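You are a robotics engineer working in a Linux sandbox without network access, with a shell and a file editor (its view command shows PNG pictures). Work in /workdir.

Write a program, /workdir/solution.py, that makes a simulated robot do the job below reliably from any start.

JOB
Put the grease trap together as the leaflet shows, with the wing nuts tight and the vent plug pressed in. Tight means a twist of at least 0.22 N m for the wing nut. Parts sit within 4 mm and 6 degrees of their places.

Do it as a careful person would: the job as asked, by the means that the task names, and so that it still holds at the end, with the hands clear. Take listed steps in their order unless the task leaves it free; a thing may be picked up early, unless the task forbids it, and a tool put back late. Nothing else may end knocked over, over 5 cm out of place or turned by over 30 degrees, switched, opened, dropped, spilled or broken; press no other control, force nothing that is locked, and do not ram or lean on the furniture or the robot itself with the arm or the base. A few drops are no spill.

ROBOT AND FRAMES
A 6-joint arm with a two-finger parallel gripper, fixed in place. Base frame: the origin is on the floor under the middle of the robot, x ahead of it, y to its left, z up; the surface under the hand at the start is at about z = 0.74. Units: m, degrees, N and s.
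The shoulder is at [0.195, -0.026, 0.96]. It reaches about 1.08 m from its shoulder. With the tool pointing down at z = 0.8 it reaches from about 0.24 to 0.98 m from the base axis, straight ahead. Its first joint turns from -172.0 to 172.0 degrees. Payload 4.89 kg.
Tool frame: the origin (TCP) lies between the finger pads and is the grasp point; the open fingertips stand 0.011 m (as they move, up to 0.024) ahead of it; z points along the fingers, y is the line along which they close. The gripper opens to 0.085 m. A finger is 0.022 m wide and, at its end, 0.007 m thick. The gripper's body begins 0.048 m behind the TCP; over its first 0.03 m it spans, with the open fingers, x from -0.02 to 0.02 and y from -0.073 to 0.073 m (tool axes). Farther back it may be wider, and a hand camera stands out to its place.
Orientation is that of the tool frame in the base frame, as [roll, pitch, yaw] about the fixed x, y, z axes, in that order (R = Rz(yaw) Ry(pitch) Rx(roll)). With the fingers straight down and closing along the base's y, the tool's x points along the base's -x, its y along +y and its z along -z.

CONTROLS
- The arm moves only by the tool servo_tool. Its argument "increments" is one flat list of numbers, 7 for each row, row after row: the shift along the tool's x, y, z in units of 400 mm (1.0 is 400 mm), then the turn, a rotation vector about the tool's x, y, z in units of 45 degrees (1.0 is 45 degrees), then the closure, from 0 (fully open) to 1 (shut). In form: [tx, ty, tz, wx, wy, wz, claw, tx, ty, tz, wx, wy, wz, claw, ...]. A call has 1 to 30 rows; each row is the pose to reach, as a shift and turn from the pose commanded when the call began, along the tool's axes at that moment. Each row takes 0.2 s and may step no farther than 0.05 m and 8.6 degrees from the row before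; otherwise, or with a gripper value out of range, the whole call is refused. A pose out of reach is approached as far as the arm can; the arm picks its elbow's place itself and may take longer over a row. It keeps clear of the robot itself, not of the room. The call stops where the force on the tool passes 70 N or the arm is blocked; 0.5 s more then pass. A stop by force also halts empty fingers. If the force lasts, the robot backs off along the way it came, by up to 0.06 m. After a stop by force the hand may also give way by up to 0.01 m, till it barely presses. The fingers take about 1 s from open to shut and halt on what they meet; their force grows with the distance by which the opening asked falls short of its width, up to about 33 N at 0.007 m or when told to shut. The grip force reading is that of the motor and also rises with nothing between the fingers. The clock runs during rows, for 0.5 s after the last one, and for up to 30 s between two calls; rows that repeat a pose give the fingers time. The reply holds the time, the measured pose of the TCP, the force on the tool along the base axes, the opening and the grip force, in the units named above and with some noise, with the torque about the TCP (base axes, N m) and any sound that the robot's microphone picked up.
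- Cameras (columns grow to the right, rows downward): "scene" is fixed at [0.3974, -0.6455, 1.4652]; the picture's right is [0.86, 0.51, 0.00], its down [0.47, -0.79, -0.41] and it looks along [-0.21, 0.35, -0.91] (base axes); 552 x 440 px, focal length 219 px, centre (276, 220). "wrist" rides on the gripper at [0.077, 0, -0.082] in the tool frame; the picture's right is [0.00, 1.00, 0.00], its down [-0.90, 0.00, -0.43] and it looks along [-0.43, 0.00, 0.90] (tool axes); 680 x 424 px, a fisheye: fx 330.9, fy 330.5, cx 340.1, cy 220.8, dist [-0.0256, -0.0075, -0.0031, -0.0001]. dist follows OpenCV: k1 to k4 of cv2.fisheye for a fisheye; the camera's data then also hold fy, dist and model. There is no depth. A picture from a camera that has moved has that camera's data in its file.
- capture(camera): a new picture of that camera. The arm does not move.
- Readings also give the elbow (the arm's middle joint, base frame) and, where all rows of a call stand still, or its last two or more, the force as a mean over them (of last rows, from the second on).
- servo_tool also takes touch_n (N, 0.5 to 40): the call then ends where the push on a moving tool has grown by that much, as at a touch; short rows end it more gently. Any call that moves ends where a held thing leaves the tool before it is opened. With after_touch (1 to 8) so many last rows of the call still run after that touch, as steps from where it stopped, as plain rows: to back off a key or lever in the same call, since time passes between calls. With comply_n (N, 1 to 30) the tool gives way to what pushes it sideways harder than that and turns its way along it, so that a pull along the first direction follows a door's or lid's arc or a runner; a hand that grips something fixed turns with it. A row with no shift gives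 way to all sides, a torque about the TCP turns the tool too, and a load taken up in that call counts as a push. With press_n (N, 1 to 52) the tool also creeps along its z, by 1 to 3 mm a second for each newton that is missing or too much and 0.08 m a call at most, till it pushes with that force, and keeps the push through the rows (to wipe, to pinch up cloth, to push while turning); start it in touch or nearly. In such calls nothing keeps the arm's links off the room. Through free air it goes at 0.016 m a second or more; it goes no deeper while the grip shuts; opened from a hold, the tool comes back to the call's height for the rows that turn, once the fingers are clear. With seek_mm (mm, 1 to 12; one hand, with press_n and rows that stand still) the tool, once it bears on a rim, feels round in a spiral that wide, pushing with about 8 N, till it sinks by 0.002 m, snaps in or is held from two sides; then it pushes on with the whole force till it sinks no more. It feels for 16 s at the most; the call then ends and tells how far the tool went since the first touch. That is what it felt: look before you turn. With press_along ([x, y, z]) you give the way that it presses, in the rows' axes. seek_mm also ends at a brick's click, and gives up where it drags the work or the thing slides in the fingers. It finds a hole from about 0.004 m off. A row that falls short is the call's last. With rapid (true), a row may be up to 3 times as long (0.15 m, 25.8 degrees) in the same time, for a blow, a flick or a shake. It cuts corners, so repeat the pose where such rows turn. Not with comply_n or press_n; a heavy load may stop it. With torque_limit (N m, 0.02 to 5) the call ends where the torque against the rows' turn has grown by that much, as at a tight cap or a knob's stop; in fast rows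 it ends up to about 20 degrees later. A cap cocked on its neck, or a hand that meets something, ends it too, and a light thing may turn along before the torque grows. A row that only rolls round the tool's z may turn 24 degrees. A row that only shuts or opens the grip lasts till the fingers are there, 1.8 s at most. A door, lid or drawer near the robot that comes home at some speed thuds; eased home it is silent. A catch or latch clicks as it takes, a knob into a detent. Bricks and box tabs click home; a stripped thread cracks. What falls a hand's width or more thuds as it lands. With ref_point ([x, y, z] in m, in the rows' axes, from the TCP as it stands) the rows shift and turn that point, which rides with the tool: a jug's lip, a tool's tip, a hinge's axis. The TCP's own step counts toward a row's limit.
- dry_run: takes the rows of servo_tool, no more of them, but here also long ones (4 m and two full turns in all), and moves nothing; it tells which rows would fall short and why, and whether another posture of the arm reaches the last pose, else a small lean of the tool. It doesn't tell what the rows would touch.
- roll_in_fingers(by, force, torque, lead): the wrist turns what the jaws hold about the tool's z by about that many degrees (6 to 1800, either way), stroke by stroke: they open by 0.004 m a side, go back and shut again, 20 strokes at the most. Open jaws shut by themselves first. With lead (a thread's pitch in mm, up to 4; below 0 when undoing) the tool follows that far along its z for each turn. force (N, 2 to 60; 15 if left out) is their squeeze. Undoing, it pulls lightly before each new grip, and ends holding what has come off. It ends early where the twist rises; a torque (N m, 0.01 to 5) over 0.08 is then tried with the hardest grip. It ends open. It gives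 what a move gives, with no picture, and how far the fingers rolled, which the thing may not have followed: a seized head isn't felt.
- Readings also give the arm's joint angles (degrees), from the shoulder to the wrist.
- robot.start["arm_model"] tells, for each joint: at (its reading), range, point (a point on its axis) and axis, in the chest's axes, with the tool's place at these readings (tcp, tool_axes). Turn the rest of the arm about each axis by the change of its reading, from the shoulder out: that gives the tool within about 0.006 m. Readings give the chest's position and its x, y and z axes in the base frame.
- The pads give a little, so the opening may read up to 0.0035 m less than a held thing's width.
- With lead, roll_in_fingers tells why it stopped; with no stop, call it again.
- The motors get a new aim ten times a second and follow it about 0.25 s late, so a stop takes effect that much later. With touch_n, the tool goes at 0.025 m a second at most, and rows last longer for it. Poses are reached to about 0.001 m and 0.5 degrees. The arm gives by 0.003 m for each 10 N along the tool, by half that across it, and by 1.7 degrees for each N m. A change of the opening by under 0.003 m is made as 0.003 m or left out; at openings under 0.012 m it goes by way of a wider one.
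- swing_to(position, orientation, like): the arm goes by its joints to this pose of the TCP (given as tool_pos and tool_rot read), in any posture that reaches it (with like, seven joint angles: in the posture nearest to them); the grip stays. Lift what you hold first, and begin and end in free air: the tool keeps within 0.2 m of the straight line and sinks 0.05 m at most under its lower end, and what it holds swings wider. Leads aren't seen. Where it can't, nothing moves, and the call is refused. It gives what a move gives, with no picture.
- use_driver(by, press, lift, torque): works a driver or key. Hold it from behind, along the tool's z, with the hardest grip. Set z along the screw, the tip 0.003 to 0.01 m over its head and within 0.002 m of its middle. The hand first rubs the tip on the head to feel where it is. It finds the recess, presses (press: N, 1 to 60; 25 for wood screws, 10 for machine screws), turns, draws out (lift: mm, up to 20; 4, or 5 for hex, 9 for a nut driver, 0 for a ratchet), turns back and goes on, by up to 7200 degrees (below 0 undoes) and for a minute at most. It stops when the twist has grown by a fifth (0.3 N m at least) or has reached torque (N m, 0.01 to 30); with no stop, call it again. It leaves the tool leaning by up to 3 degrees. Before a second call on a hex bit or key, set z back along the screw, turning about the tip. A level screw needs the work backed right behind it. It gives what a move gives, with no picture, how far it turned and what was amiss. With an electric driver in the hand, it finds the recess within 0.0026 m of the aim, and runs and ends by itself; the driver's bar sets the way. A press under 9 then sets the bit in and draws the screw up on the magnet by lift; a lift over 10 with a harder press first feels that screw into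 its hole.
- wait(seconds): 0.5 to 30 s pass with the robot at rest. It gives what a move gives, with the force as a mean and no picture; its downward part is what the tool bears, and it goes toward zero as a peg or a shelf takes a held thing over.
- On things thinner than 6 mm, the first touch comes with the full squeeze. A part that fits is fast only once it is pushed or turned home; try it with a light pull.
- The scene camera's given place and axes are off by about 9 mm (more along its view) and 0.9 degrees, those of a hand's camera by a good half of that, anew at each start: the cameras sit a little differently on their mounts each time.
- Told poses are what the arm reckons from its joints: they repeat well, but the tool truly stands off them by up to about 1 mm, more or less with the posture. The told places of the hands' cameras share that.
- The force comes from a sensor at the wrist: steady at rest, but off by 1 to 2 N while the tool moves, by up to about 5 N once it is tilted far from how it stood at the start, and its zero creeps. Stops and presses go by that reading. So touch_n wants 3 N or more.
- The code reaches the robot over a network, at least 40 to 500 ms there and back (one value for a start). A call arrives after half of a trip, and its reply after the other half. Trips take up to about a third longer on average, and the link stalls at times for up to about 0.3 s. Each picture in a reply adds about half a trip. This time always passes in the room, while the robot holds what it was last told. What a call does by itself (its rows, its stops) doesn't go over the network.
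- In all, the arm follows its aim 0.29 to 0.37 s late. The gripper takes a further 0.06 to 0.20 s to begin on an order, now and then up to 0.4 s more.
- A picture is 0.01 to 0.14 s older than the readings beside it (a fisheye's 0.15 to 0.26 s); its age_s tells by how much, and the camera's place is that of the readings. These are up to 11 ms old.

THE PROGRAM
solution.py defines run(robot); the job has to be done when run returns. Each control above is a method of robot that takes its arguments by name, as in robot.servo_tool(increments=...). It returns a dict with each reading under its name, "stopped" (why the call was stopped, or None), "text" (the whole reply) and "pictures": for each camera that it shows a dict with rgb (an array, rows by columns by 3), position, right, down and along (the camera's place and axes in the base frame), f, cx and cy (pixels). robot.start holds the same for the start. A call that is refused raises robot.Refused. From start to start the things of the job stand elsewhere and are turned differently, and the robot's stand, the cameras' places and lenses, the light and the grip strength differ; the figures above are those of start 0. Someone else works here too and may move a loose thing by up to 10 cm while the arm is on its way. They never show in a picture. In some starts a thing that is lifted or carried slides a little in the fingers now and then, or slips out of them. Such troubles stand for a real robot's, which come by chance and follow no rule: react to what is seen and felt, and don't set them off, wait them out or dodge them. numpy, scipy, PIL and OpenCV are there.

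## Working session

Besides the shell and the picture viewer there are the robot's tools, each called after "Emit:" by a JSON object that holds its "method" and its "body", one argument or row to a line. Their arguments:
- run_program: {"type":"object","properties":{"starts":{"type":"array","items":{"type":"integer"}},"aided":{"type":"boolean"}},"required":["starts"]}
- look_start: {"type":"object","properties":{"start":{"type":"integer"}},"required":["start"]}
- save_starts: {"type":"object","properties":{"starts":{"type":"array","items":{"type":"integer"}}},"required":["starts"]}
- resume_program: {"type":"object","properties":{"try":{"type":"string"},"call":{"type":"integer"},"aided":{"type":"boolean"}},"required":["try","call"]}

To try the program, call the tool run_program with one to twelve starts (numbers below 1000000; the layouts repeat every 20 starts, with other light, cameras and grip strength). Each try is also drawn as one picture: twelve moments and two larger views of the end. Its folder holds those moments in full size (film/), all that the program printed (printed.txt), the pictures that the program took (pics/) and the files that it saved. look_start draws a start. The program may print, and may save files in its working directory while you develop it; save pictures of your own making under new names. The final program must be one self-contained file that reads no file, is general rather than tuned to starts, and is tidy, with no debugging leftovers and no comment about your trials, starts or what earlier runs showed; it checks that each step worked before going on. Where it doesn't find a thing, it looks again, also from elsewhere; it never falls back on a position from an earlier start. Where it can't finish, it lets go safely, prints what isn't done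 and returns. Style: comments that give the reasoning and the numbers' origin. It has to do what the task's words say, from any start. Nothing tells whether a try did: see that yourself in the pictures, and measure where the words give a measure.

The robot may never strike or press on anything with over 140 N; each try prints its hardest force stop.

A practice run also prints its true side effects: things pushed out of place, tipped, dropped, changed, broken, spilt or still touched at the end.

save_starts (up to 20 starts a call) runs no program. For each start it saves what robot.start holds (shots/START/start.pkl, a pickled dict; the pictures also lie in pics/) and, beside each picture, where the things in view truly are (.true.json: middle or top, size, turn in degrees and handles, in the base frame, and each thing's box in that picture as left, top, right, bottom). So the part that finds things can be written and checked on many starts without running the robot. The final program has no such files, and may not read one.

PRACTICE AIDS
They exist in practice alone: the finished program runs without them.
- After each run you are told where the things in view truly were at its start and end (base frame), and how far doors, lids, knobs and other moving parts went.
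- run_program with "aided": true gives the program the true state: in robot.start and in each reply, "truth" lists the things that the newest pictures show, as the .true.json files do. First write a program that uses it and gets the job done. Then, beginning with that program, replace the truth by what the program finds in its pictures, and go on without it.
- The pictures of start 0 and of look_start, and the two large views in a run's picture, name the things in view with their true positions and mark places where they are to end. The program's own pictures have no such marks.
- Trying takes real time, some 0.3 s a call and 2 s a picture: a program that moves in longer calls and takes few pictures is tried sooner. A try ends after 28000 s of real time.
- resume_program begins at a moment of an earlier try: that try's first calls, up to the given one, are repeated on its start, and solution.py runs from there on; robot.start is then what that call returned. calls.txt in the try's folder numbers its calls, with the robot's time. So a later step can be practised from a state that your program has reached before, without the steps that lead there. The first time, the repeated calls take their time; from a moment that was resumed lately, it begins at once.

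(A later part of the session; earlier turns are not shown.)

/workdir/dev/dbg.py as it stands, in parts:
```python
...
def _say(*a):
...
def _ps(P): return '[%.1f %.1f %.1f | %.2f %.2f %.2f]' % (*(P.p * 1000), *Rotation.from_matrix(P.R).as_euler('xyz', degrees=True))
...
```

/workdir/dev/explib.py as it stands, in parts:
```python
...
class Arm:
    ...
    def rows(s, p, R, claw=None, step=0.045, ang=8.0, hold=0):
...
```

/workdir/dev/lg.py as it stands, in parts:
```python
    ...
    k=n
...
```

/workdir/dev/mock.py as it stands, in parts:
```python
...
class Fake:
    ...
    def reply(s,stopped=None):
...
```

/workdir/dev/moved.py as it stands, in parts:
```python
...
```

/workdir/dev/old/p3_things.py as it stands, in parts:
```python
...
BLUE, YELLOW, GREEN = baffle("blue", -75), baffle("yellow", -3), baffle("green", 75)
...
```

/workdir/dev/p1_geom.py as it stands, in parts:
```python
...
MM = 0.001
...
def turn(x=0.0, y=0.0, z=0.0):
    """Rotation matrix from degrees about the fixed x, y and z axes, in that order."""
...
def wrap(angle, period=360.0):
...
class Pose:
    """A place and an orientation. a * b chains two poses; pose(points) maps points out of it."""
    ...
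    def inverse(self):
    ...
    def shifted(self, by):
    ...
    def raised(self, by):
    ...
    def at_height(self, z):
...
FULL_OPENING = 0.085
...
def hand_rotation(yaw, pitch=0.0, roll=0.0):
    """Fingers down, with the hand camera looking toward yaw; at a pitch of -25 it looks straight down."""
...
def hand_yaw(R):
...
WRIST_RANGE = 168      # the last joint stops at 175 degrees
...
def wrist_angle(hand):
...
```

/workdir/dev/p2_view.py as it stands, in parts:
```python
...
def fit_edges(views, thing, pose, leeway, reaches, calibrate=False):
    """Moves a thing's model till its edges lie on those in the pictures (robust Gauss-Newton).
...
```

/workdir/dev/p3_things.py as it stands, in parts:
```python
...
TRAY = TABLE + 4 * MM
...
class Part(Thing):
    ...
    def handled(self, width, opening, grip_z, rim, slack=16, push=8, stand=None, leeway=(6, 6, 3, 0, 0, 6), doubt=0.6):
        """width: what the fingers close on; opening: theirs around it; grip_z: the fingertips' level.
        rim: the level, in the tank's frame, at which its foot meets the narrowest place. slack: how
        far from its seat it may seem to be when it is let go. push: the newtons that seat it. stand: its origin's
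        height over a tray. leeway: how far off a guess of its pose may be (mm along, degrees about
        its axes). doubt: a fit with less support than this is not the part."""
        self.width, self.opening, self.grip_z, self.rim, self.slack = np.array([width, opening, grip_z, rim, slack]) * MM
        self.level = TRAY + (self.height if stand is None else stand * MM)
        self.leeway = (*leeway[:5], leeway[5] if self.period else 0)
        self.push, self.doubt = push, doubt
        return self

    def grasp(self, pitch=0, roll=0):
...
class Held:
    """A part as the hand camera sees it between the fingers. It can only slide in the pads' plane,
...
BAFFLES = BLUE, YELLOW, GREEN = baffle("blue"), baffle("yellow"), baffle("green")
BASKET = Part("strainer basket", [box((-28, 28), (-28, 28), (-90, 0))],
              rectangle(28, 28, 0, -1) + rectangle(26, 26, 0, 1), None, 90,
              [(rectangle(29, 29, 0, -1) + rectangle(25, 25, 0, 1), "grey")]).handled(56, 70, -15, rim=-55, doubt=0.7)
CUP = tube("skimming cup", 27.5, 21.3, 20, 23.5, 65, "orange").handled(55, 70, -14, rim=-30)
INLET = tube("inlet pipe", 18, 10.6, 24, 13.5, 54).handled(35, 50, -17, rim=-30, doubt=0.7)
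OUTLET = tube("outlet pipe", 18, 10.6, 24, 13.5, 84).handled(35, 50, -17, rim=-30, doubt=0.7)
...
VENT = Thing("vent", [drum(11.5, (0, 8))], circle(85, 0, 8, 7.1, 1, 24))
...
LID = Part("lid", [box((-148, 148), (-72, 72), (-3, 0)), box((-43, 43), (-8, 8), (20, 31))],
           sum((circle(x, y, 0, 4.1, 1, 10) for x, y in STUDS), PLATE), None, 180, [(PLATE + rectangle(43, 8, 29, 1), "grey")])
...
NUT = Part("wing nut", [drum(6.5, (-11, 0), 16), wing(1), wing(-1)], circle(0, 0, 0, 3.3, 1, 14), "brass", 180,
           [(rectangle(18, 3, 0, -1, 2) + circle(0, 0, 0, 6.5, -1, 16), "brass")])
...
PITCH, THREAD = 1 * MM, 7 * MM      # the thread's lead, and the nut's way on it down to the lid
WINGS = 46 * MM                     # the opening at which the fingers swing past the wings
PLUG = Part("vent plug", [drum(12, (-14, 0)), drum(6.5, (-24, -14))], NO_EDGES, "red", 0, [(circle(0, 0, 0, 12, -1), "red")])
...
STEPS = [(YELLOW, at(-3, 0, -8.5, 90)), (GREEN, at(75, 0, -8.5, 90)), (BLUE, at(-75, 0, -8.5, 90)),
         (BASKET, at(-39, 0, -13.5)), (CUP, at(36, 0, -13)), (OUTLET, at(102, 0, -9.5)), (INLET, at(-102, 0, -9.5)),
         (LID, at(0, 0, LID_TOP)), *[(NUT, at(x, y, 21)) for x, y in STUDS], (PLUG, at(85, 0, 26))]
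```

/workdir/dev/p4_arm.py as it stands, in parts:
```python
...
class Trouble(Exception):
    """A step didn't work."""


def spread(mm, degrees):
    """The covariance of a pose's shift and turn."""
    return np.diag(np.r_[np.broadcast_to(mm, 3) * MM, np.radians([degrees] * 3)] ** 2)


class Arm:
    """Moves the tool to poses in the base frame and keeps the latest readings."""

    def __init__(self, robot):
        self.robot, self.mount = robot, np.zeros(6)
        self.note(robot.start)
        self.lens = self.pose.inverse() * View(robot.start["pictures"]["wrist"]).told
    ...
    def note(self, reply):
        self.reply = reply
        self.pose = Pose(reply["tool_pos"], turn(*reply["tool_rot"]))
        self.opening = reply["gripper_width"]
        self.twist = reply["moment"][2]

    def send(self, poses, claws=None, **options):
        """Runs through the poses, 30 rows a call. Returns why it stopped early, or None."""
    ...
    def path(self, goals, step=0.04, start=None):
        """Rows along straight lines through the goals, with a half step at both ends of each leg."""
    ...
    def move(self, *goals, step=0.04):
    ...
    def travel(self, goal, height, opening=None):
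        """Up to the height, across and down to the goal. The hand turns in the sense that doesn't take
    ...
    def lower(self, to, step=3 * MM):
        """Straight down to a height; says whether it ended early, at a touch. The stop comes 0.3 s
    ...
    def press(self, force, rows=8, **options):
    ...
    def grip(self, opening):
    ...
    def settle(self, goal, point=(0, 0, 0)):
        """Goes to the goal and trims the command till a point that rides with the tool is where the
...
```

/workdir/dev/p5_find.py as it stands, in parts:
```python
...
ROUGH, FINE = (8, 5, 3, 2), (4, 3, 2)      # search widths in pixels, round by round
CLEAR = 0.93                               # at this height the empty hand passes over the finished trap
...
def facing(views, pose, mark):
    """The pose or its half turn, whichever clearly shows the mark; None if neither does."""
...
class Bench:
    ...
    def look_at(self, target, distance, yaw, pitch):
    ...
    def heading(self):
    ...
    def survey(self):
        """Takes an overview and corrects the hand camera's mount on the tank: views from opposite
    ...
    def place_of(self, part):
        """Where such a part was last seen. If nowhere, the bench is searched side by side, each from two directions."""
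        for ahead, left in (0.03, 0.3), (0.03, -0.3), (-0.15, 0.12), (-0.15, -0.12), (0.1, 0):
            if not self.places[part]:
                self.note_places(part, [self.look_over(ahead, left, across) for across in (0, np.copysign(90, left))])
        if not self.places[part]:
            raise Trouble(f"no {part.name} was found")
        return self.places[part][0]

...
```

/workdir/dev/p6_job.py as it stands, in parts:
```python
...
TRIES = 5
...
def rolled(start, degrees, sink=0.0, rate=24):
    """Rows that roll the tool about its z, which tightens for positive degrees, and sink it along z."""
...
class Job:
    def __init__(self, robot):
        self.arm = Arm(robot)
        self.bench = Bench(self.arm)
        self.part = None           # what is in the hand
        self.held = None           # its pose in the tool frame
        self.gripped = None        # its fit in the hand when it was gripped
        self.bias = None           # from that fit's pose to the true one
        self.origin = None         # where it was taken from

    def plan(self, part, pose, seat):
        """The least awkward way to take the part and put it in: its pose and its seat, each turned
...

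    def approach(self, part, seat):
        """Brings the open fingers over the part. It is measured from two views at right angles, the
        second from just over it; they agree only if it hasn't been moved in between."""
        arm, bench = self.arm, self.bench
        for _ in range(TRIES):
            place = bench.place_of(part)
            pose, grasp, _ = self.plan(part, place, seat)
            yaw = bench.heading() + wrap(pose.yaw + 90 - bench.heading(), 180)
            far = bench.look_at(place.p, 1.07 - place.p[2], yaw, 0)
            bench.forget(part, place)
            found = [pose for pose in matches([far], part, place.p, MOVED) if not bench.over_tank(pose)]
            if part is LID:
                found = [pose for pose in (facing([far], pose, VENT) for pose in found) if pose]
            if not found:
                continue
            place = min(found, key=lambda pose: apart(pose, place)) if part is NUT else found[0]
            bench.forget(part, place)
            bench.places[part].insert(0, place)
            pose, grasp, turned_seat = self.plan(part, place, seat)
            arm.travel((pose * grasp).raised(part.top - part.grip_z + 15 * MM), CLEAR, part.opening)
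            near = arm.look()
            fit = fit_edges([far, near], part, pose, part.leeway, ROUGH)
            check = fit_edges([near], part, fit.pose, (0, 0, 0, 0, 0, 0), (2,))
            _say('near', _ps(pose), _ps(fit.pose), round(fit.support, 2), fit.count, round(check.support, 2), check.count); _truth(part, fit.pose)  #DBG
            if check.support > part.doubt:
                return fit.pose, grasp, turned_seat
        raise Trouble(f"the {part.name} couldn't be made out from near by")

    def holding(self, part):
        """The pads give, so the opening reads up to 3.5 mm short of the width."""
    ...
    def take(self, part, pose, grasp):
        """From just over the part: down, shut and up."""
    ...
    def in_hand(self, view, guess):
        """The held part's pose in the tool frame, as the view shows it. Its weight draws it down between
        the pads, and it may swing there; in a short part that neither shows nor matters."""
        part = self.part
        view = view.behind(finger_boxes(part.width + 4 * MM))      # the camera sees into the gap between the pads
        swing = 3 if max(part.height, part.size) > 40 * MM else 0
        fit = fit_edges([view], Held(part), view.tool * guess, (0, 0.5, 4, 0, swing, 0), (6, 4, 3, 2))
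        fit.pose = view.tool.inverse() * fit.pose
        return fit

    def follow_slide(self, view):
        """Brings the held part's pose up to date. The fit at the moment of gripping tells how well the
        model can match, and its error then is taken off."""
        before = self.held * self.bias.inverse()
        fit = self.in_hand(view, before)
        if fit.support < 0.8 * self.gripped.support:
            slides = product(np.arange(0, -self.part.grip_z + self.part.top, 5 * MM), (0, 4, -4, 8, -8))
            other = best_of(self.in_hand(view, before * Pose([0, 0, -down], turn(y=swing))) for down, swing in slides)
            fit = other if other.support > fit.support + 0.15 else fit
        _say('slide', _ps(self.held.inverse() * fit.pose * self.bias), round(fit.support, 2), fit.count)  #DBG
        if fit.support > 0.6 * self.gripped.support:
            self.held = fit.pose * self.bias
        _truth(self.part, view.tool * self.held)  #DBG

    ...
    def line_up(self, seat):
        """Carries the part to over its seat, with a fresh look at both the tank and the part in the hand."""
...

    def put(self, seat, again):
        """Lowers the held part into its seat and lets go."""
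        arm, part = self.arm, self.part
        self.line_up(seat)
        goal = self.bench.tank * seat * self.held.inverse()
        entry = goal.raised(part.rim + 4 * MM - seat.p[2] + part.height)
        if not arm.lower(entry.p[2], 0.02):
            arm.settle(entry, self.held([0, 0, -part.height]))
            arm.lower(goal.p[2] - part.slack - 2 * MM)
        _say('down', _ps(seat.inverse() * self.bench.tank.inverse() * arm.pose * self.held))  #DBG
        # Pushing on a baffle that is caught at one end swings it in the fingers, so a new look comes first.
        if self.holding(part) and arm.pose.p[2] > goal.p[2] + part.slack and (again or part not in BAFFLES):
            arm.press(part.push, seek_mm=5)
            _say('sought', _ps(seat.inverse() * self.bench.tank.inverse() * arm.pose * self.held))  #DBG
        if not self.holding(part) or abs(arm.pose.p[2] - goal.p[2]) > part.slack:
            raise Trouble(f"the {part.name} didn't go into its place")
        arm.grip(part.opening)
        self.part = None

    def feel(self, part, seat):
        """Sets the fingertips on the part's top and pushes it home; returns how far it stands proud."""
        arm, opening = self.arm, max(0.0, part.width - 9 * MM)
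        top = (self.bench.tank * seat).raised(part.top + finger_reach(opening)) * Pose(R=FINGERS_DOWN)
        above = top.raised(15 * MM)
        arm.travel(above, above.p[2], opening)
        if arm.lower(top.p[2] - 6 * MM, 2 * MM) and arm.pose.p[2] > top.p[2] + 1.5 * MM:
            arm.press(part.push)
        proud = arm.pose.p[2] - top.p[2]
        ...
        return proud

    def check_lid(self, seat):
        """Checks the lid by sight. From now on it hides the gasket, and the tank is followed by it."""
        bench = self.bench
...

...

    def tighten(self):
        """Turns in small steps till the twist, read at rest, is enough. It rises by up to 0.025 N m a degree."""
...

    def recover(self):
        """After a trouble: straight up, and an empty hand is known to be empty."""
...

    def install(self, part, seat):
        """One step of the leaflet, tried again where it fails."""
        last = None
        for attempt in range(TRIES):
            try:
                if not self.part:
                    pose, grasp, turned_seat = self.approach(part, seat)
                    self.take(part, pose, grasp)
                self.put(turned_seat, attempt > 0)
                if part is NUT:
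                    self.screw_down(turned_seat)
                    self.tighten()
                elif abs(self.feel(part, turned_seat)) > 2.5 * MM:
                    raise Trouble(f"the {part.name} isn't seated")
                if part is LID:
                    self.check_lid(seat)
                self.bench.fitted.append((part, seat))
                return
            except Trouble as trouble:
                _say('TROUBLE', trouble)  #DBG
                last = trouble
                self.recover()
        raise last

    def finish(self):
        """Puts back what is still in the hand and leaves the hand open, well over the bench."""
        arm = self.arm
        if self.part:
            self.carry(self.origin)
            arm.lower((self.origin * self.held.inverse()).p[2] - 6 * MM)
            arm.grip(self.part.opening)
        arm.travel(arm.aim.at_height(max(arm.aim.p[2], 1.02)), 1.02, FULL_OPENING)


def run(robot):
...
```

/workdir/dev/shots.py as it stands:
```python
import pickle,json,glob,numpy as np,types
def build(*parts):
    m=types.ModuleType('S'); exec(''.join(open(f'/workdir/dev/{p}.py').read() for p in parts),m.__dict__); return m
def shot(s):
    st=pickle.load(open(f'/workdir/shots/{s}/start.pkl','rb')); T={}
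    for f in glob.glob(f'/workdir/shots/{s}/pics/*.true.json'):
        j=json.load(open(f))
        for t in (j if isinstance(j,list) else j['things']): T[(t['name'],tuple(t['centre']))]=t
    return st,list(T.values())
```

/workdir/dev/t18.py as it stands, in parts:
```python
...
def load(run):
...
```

View /workdir/v/a.png

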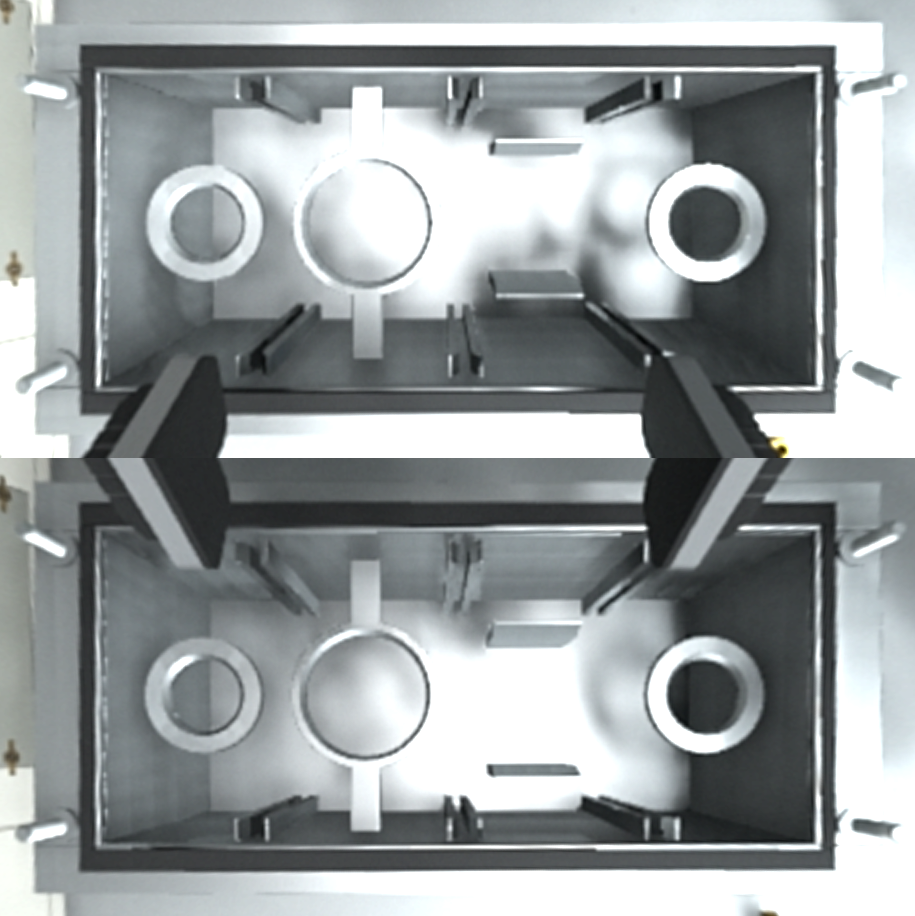

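```bash
cd /workdir/runs; python3 ../dev/moved.py 011 | cut -c1-160 | head; python3 - <<'E'
import sys
sys.path.insert(0,'/workdir/dev')
from t18 import load
L=load('011_start13')
for i in (30,31,32,38,39,40): print(i,L[i][2]['ft_force'],L[i][2]['moment'],[l for l in L[i][2]['text'].split('\n') if 'mean' in l])
print(L[30][2].keys())
E
for d in 011_start*; do echo "$d $(grep -E '^# (plan|sought|feel)' $d/calls.log | awk '/plan/{p=$3} /sought/{printf "S(%s) ",p} /feel/{printf "%s ",$NF}' | cut -c1-150)"; done; grep -h "^# slide" 011_start*/calls.log | tr -d '[]|' | awk '($5<-2.5||$5>2.5||$7>1.5||$7<-1.5){printf "(%s %s %s) ",$5,$7,$9}'
```

```text
011_start0 [(77, 'strainer basket', [4.0, -53.0, 0.0])]
011_start10 []
011_start11 []
011_start12 [(74, 'strainer basket', [-33.0, -41.0, 0.0])]
011_start13 []
011_start17 []
011_start2 []
011_start4 []
011_start5 [(74, 'strainer basket', [-25.0, -17.0, 0.0])]
011_start6 [(95, 'skimming cup', [-32.0, 91.0, 0.0]), (125, 'outlet pipe', [-45.0, 2.0, -5.0])]
30 [-0.3, -1.4, 0.7] [0.19, -0.05, -0.01] ['mean force: [-0.45, -1.2, 0.74]']
31 [-0.6, -0.9, 0.9] [0.1, -0.12, -0.01] []
32 [-0.7, -0.3, 0.6] [0.07, -0.13, 0.0] ['mean force: [-0.76, -0.53, 0.69]']
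38 [-0.2, -0.2, 1.4] [0.02, -0.03, 0.01] ['mean force: [-0.37, -0.19, 1.2]']
39 [-0.6, -0.6, -0.1] [-0.04, -0.04, -0.02] []
40 [-3.2, -1.1, 6.9] [-0.12, -0.11, 0.0] ['mean force: [-3.95, -2.71, 8.1]']
dict_keys(['stopped', 'text', 'clock', 'tool_pos', 'tool_rot', 'ft_force', 'mean force', 'moment', 'gripper_width', 'gripper_force', 'joint angles', 'elbow', "joints allow a turn about the tool's z of", 'chest position', 'chest axes', 'truth'])
011_start0 0.3 0.2 0.2 0.8 0.3 0.5 0.5 0.3 S(wing) S(wing) S(wing) S(wing) S(wing) 
011_start10 0.0 0.0 0.1 0.2 -0.1 0.5 0.4 0.2 S(wing) 
011_start11 -0.3 -0.5 -0.3 0.1 -0.8 -0.0 0.2 -0.4 S(wing) S(wing) S(vent) 
011_start12 0.1 0.2 0.3 0.6 0.0 0.5 0.5 0.5 S(wing) S(wing) S(vent) 
011_start13 S(yellow) S(yellow) S(yellow) S(yellow) 
011_start17 
011_start2 0.0 0.0 -0.1 0.2 -0.2 0.3 0.3 -0.1 S(wing) S(wing) S(wing) S(wing) S(wing) S(wing) 
011_start4 -0.2 -0.2 -0.1 0.3 S(skimming) -0.3 0.1 0.3 -0.1 S(wing) 
011_start5 0.3 0.1 0.1 0.4 -0.1 0.4 0.5 0.3 S(wing) S(wing) S(wing) S(wing) S(wing) 
011_start6 -0.4 -0.6 -0.4 0.3 -0.5 
011_start8 0.1 -0.1 0.1 0.5 -0.2 0.5 0.2 0.2 S(wing) S(wing) S(wing) S(wing) S(wing) S(wing) 
011_start9 0.3 0.4 0.7 1.0 0.5 0.8 0.8 0.5 S(wing) S(wing) S(wing) S(wing) S(wing) 
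(4.5 0.40 0.72) (-0.2 8.00 0.74) (0.4 -8.00 0.66) (4.0 0.00 0.02) (-9.1 8.00 0.17) (1.1 1.71 0.71) (1.1 3.79 0.71) (-8.2 2.48 0.76) (1.0 8.00 0.78) (0.4 8.00 0.57) (-6.4 -0.14 0.94) (-7.0 -0.20 0.77) (-7.3 0.27 0.77) 
```

```bash
cd /workdir/dev; cat lg.py | head -20; python3 lg.py 011_start6 2 0.75 127 139 2>&1 | tail -2; grep capture ../runs/011_start6/calls.log | sed -n 30,45p | awk '{printf "%s ",$1}'
```

```text
import pickle,glob,sys
sys.path.insert(0,'/workdir'); sys.path.insert(0,'/workdir/dev')
def readlog(run):
    d=glob.glob(f'/workdir/runs/{run}*')[0] if not str(run).startswith('/') else run
    out=[]
    with open(d+'/log.pkl','rb') as f:
        while True:
            try: out.append(pickle.load(f))
            except EOFError: return out
def logview(S,log,n,mount):
    k=n
    while 'tool_pos' not in log[k][2]: k-=1
    r=log[k][2]
    return S.View(log[n][2]['pictures']['wrist'],mount,S.Pose(r['tool_pos'],S.turn(*r['tool_rot'])),r['gripper_width'])
if __name__=='__main__':
    import cv2
    from show import mosaic
    log=readlog(sys.argv[1]); cols=int(sys.argv[2]); sc=float(sys.argv[3]); ims=[]
    for n in map(int,sys.argv[4:]):
        im=list(log[n][2]['pictures'].values())[-1]['rgb'][:,:,::-1].copy(); im=cv2.resize(im,None,fx=sc,fy=sc,interpolation=cv2.INTER_CUBIC if sc>1 else cv2.INTER_AREA)
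116 118 122 127 129 131 133 135 137 139 141 143 145 147 149 151 
```

View /workdir/v/a.png

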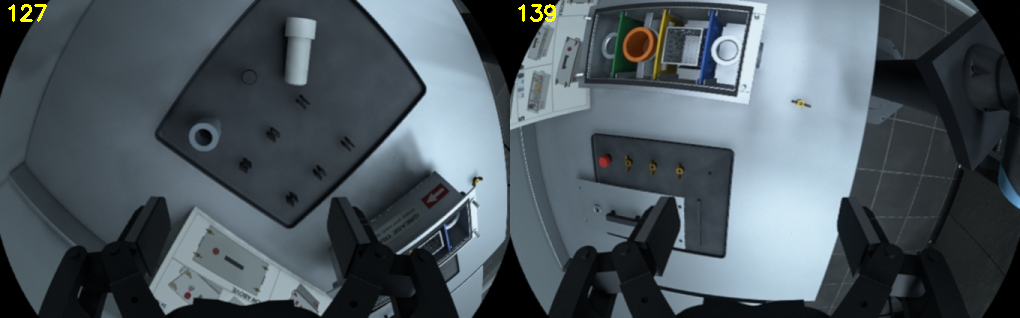

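```bash
cd /workdir/dev; cp p6_job.py old/p6_011.py; python3 - <<'E'
import re
s=open('p6_job.py').read()
def rep(a,b):
    global s
    assert s.count(a)==1,(s.count(a),a); s=s.replace(a,b)
rep('''        swing = 3 if max(part.height, part.size) > 40 * MM else 0
        fit = fit_edges([view], Held(part), view.tool * guess, (0, 0.5, 4, 0, swing, 0), (6, 4, 3, 2))''',
'''        fit = fit_edges([view], Held(part), view.tool * guess, (0, 0.5, 4, 0, 3 * part.long, 0), (6, 4, 3, 2))''')
rep('''(0, 4, -4, 8, -8))
''','''(0, 4, -4, 8, -8) if self.part.long else (0,))
''')
a=s.index('    def put(self'); b=s.index('    def feel(self')
s=s[:a]+'''    def put(self, seat):
        """Lowers the held part into its seat and lets go."""
        arm, part = self.arm, self.part
        self.line_up(seat)
        target = self.bench.tank * seat
        goal = target * self.held.inverse()
        entry = goal.raised(part.rim + 4 * MM - seat.p[2] + part.height)
        on_rim = arm.lower(entry.p[2], 0.02)
        # A baffle has 1.5 mm of play between the walls. Pushing on one that is caught at an end would
        # swing it in the fingers, so it is lifted and tried a little farther along instead.
        for nudge in (0, 2, -2, 4, -4) if part in BAFFLES else (0,) * (not on_rim):
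            arm.move(arm.aim.at_height(entry.p[2]))
            arm.settle(entry.shifted(nudge * MM * target.R[:, 0]), self.held([0, 0, -part.height]))
            arm.lower(goal.p[2] - part.slack - 2 * MM)
            on_rim = arm.pose.p[2] > entry.p[2] - 12 * MM
            _say('down', nudge, _ps(target.inverse() * arm.pose * self.held))  #DBG
            if not on_rim:
                break
        if self.holding(part) and arm.pose.p[2] > goal.p[2] + part.slack and not (on_rim and part in BAFFLES):
            arm.press(part.push, seek_mm=5)
            _say('sought', _ps(target.inverse() * arm.pose * self.held))  #DBG
        # The plug's push is more than the pads hold, so they end anywhere along it; feel() has the last word.
        low, high = (-20 * MM, 7 * MM) if part is PLUG else (-part.slack, part.slack)
        if not self.holding(part) or not low < arm.pose.p[2] - goal.p[2] < high:
            raise Trouble(f"the {part.name} didn't go into its place")
        arm.grip(part.opening)
        self.part = None

'''+s[b:]
a=s.index('    def check_lid(self'); b=s.index('    def tighten(self')
s=s[:a]+'''    def check_seat(self, part, seat):
        proud = self.feel(part, seat)
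        if abs(proud) > 2.5 * MM:
            raise Astray(f"the {part.name} isn't seated", (self.bench.tank * seat).raised(proud) if proud > 0 else None)

    def check_lid(self, seat):
        """Checks the lid by sight. From now on it hides the gasket, and the tank is followed by it."""
        bench = self.bench
        for across in 90, 0, 45:
            yaw = bench.heading() + wrap(bench.tank.yaw + across - bench.heading(), 180)
            view = bench.look_at(bench.tank.p, 0.24, yaw, -15)
            fit = fit_edges([view], LID, bench.tank * seat, (3, 3, 0, 0, 0, 1), ROUGH)
            lid = facing([view], fit.pose, VENT)
            _say('lid', _ps(bench.tank.inverse() * fit.pose), round(fit.support, 2), fit.count)  #DBG
            if lid and abs(wrap(lid.yaw - bench.tank.yaw)) > 90:
                raise Astray("the lid's vent is at the wrong end", lid)
            if lid:
                bench.landmark = LID, bench.tank.inverse() * lid
                return
        raise Trouble("the lid couldn't be made out on the tank")

    def start_nut(self, seat):
        """Gives the nut that rests on its stud the first turn, under a light push so that the thread catches."""
        arm = self.arm
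        arm.settle(self.bench.tank * seat * NUT.grasp())      # a new grip, upright and on the stud's axis
        arm.grip(0)
        if not self.holding(NUT):
            raise Astray("the wing nut isn't on its stud", None)
        arm.press(4, 5)
        self.turned = WRIST_RANGE - 3 - wrist_angle(arm.aim)
        arm.send(rolled(arm.aim, self.turned), press_n=4, torque_limit=0.15)
        arm.grip(WINGS)

    def screw_down(self, seat):
        """Runs the nut down to the lid, half a turn a stroke. The rows of a stroke only roll, since
        torque_limit watches the axis of their first turn, however slight that is."""
        arm = self.arm
        hand = self.bench.tank * seat * NUT.grasp()
        whole = 360 * THREAD / PITCH
        arm.move(Pose(hand.p, hand_rotation(hand_yaw(arm.aim.R))).at_height(arm.aim.p[2]))
        while self.turned < 1.5 * whole:
            # The hand yields to the stud's sideways push, by 2/3 of the arm's give of 0.15 mm a newton.
            top = arm.aim.shifted(0.1 * MM * arm.force).at_height(hand.p[2] - THREAD * min(1, self.turned / whole))
            back = [top] + rolled(top, -180 * (wrist_angle(top) > 180 - WRIST_RANGE))
            sweep = WRIST_RANGE - 3 - wrist_angle(back[-1])
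            forth = rolled(back[-1], sweep, PITCH * sweep / 360)
            claws = [1 - WINGS / FULL_OPENING] * (len(back) + 1) + [1] * (len(forth) + 3)
            bound = arm.send(back + back[-1:] * 2 + forth + forth[-1:] * 2, claws, torque_limit=0.12)
            self.turned += wrist_angle(arm.pose) - wrist_angle(back[-1])
            if bound:
                _say('bound', round(self.turned), bound)  #DBG
                arm.grip(WINGS)
                if self.turned > 0.7 * whole:      # sooner than that, it can't be the lid
                    return
                break
            if not self.holding(NUT):
                raise Astray("the wing nut came off its stud", None)
        arm.grip(WINGS)
        raise Trouble("the wing nut doesn't run down its thread")

'''+s[b:]
a=s.index('    def install(self'); b=s.index('    def finish(self')
s=s[:a]+'''    def install(self, part, seat):
        """One step of the leaflet. After a trouble it is taken up again from where the part then is."""
        placed, stuck, last = False, None, None
        for _ in range(TRIES):
            try:
                if not placed:
                    if not self.part:
                        pose, grasp, turned_seat = self.hover(part, stuck, seat) if stuck else self.approach(part, seat)
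                        stuck = None
                        self.take(part, pose, grasp)
                    self.put(turned_seat)
                    if part is NUT:
                        self.start_nut(turned_seat)
                    placed = True
                if part is NUT:
                    self.screw_down(turned_seat)
                    self.tighten()
                else:
                    self.check_seat(part, turned_seat)
                if part is LID:
                    self.check_lid(seat)
                self.bench.fitted.append((part, seat))
                return
            except Missing:
                raise
            except Trouble as trouble:
                _say('TROUBLE', trouble)  #DBG
                last = trouble
                if isinstance(trouble, Astray):
                    placed, stuck = False, trouble.pose
                self.recover()
        raise last

'''+s[b:]
rep('''    def approach(self, part, seat):''','''    def hover(self, part, pose, seat):
        """Brings the open fingers to 15 mm over the part; returns the plan."""
        pose, grasp, seat = self.plan(part, pose, seat)
        self.arm.travel((pose * grasp).raised(part.top - part.grip_z + 15 * MM), CLEAR, part.opening)
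        return pose, grasp, seat

    def approach(self, part, seat):''')
rep('''            pose, grasp, turned_seat = self.plan(part, place, seat)
            arm.travel((pose * grasp).raised(part.top - part.grip_z + 15 * MM), CLEAR, part.opening)
''','''            pose, grasp, turned_seat = self.hover(part, place, seat)
''')
rep('''        self.origin = None         # where it was taken from
''','''        self.origin = None         # where it was taken from
        self.turned = 0.0          # how far the latest nut has been turned
''')
open('p6_job.py','w').write(s)
s=open('p4_arm.py').read()
rep('''    """A step didn't work."""
''','''    """A step didn't work."""


class Missing(Trouble):
    """A thing isn't to be seen anywhere."""


class Astray(Trouble):
    """A part that was let go doesn't sit right. pose is where it is, if that is known."""

    def __init__(self, why, pose):
        super().__init__(why)
        self.pose = pose
''')
rep('''        self.twist = reply["moment"][2]
''','''        self.force, self.twist = np.array(reply.get("mean force", reply["ft_force"])), reply["moment"][2]
''')
open('p4_arm.py','w').write(s)
s=open('p5_find.py').read()
rep('raise Trouble(f"no {part.name} was found")','raise Missing(f"no {part.name} was found")')
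open('p5_find.py','w').write(s)
s=open('p3_things.py').read()
rep('''        self.push, self.doubt = push, doubt
''','''        self.push, self.doubt = push, doubt
        self.long = max(self.height, self.size) > 40 * MM
''')
open('p3_things.py','w').write(s)
E
cat > x2.py <<'E'

_main = run
def run(robot):
    tank = [t for t in robot.start['truth'] if 'tank' in t['name']][0]['centre']
    k = [i for i, c in enumerate([(0.356, -0.631), (0.528, 0.494), (0.692, -0.055), (0.557, 0.006)]) if np.linalg.norm(tank[:2] - np.array(c)) < 0.003]
    if not k: return _main(robot)
    rng = np.random.default_rng(k[0]); job = Job(robot); arm, bench = job.arm, job.bench
    bench.survey(); seats = dict(STEPS)
    order = [[PLUG, NUT, NUT, NUT, NUT, LID, INLET, OUTLET, CUP, BASKET, BLUE, GREEN, YELLOW], [YELLOW, BLUE, INLET, OUTLET, CUP, BASKET, NUT, NUT, NUT, NUT, PLUG, LID]][k[0] % 2]
    for part in order:
        try:
            if not bench.places[part]: continue
            pose, grasp, _ = job.approach(part, seats[part]); job.take(part, pose, grasp)
            h = rng.uniform(0.01, 0.09); rows = arm.path([arm.aim.raised(h)], 0.02) ; rows += arm.path([rows[-1].raised(0.03)], 0.02, rows[-1])
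            arm.send(rows, [1] * (len(rows) - 4) + [0.0 if part.width > 0.03 else 0.5] * 4); job.part = None
            at_ = np.r_[pose.p[:2], TRAY]
            for across in 0, 90: bench.look_at(at_ + turn(z=bench.heading() + across) @ [0.04, 0, 0], 0.33, bench.heading() + across, -10)
            _say('DROP', part.name, 'h %.0f' % (20 + h * 1000), 'from', _ps(pose), [(t['centre'], t['foot_top_z'], t['yaw'], t['tilt']) for t in _spy.truth if part.name in t['name'] and np.linalg.norm(t['centre'][:2] - pose.p[:2]) < (0.045 if part is NUT else 0.5)])
        except Trouble as e:
            _say('TROUBLE', e); job.recover()
E
cat > build.sh <<'E'
#!/bin/bash
cd /workdir/dev; cat p1_geom.py p2_view.py p2b_search.py p3_things.py p4_arm.py p5_find.py p6_job.py $1 dbg.py > ../solution.py; python3 -m py_compile ../solution.py; python3 -m pyflakes ../solution.py 2>/dev/null
E
./build.sh; cat mock.py | head -60; timeout 500 python3 mock.py 0 1 2>&1 | tail -5 | cut -c1-200
```

```text
import sys,inspect,time,types
from shots import *
S=build('p1_geom','p2_view','p2b_search','p3_things','p4_arm','p5_find','p6_job')
LOG=[]
S._say=lambda *a:LOG.append(' '.join(map(str,a))); S._ps=lambda P:''; S._truth=lambda *a:None
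S._spy=types.SimpleNamespace(truth=None)
class Refused(Exception): pass
def frames():
    f=inspect.currentframe(); out={}
    while f: out.setdefault(f.f_code.co_name,f.f_locals); f=f.f_back
    return out
class Fake:
    Refused=Refused
    def __init__(s,st):
        s.start=st; s.pose=S.Pose(st['tool_pos'],S.turn(*st['tool_rot'])); s.w=0.085; s.m=0; s.t=0; s.calls=0; s.pics=0; s.worst={}; s.tw=0; s.j=S.wrist_angle(s.pose); s.notes=[]
    def reply(s,stopped=None):
        return dict(tool_pos=list(s.pose.p),tool_rot=list(S.Rotation.from_matrix(s.pose.R).as_euler('xyz',degrees=True)),gripper_width=s.w,moment=[0,0,s.m],stopped=stopped,text="row's line" if stopped=='touch' else '')
    def capture(s,camera):
        s.pics+=1; s.t+=1; c=s.pose*JOB[0].arm.lens
        return {'pictures':{**s.start['pictures'],'wrist':{**s.start['pictures']['wrist'],'position':c.p,'right':c.R[:,0],'down':c.R[:,1],'along':c.R[:,2]}}}
    def servo_tool(s,increments,**o):
        rows=np.reshape(increments,(-1,7)); assert 1<=len(rows)<=30; s.calls+=1; s.t+=0.9
        F=frames(); base=s.pose; job=F['run_job']['job'] if 0 else JOB[0]
        for r in rows:
            assert 0<=r[6]<=1
            P=base*S.Pose(r[:3]*0.4,S.spin(np.radians(r[3:6]*45)))
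            d=s.pose.inverse()*P; rv=np.degrees(S.spin_of(d.R))
            roll=np.linalg.norm(rv[:2])<1e-3
            if np.linalg.norm(d.p)>0.05 or np.linalg.norm(rv)>(24.001 if roll else 8.6): raise RuntimeError(f'row {d.p} {rv}')
            s.t+=max(0.2,np.linalg.norm(d.p)/0.025 if 'touch_n' in o else 0)
            st,hd,j=S.posture(P)
            if abs(j)>172 or abs(j-s.j)>40: s.notes.append('j6 %.0f->%.0f %s'%(s.j,j,list(F)[3:8]))
            if st>S.STRETCH+0.003: s.notes.append('stretch %.3f %s'%(st,list(F)[3:8]))
            s.j=j
            w=0.085*(1-r[6])
            part=F['take']['part'] if 'take' in F else S.NUT if 'screw_down' in F else job.part
            s.w=max(w,part.width) if part else w
            if 'tighten' in F: s.m=(s.m-0.015*rv[2]) if r[6]==1 else 0
            s.pose=P
            if job.bench.tank is not None and job.bench.places:
                but=F['take']['pose'] if 'take' in F else job.origin if 'take' not in F and job.part is None and 0 else None
                pts=P(S.hand_points(s.w))
                ob=job.bench.obstacles(but)
                k=[n for n in ('approach','take','line_up','put','feel','screw_down','check_lid') if n in F][:1]
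                g=min(S.gap(pts,p,c) for p,c in ob)
                name=F['install']['part'].name if 'install' in F else ''
                s.worst[(name,*k)]=min(s.worst.get((name,*k),1),g)
            if 'touch_n' in o:
                lim=F['put']['goal'].p[2] if 'put' in F else F['feel']['top'].p[2] if 'feel' in F else -1
                if P.p[2]<lim: s.pose=P.at_height(lim); return s.reply('touch')
            if 'torque_limit' in o and 'screw_down' in F and F['screw_down'].get('turned',0)>2200 and r[6]==1 and rv[2]>1 and j>30: return s.reply('torque')
        return s.reply()
class F_:
    def __init__(s,p): s.pose=p; s.support=1.0; s.count=200
S.fit_edges=lambda views,thing,pose,*a,**k:F_(pose)
S.facing=lambda v,p,m:p
JOB=[None]; _J=S.Job
def J(r): JOB[0]=_J(r); return JOB[0]
S.Job=J
for n in range(int(sys.argv[1]),int(sys.argv[2])):
  File "<string>", line 733, in travel
  File "<string>", line 709, in run
  File "<string>", line 666, in send
  File "<string>", line 656, in note
KeyError: 'ft_force'
```

```bash
cd /workdir/dev; python3 - <<'E'
s=open('p6_job.py').read()
a="back = [top] + rolled(top,"; assert a in s
s=s.replace(a,"back = [arm.aim, top] + rolled(top,")
open('p6_job.py','w').write(s)
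s=open('mock.py').read()
s=s.replace("moment=[0,0,s.m],","moment=[0,0,s.m],ft_force=[0,0,0],").replace("S.NUT if 'screw_down' in F else","S.NUT if 'screw_down' in F or 'start_nut' in F else").replace("F['screw_down'].get('turned',0)>2200","job.turned>2000")
open('mock.py','w').write(s)
E
timeout 500 python3 mock.py 0 1 2>&1 | tail -5 | cut -c1-250; ./build.sh x2.py
```

```text
The grease trap is put together.
0 t 963 calls 309 pics 61 cpu 26 [(('strainer basket', 'put'), 0), (('skimming cup', 'put'), 1), (('inlet pipe', 'put'), -1), (('wing nut', 'put'), 3), (('wing nut',), -1), (('wing nut', 'screw_down'), 3)] []
    ['blue baffle cost 7.6 tilt 10 j6 55', 'inlet pipe cost 33.3 tilt 20 j6 134', 'wing nut cost 14.2 tilt 20 j6 60'] []
```

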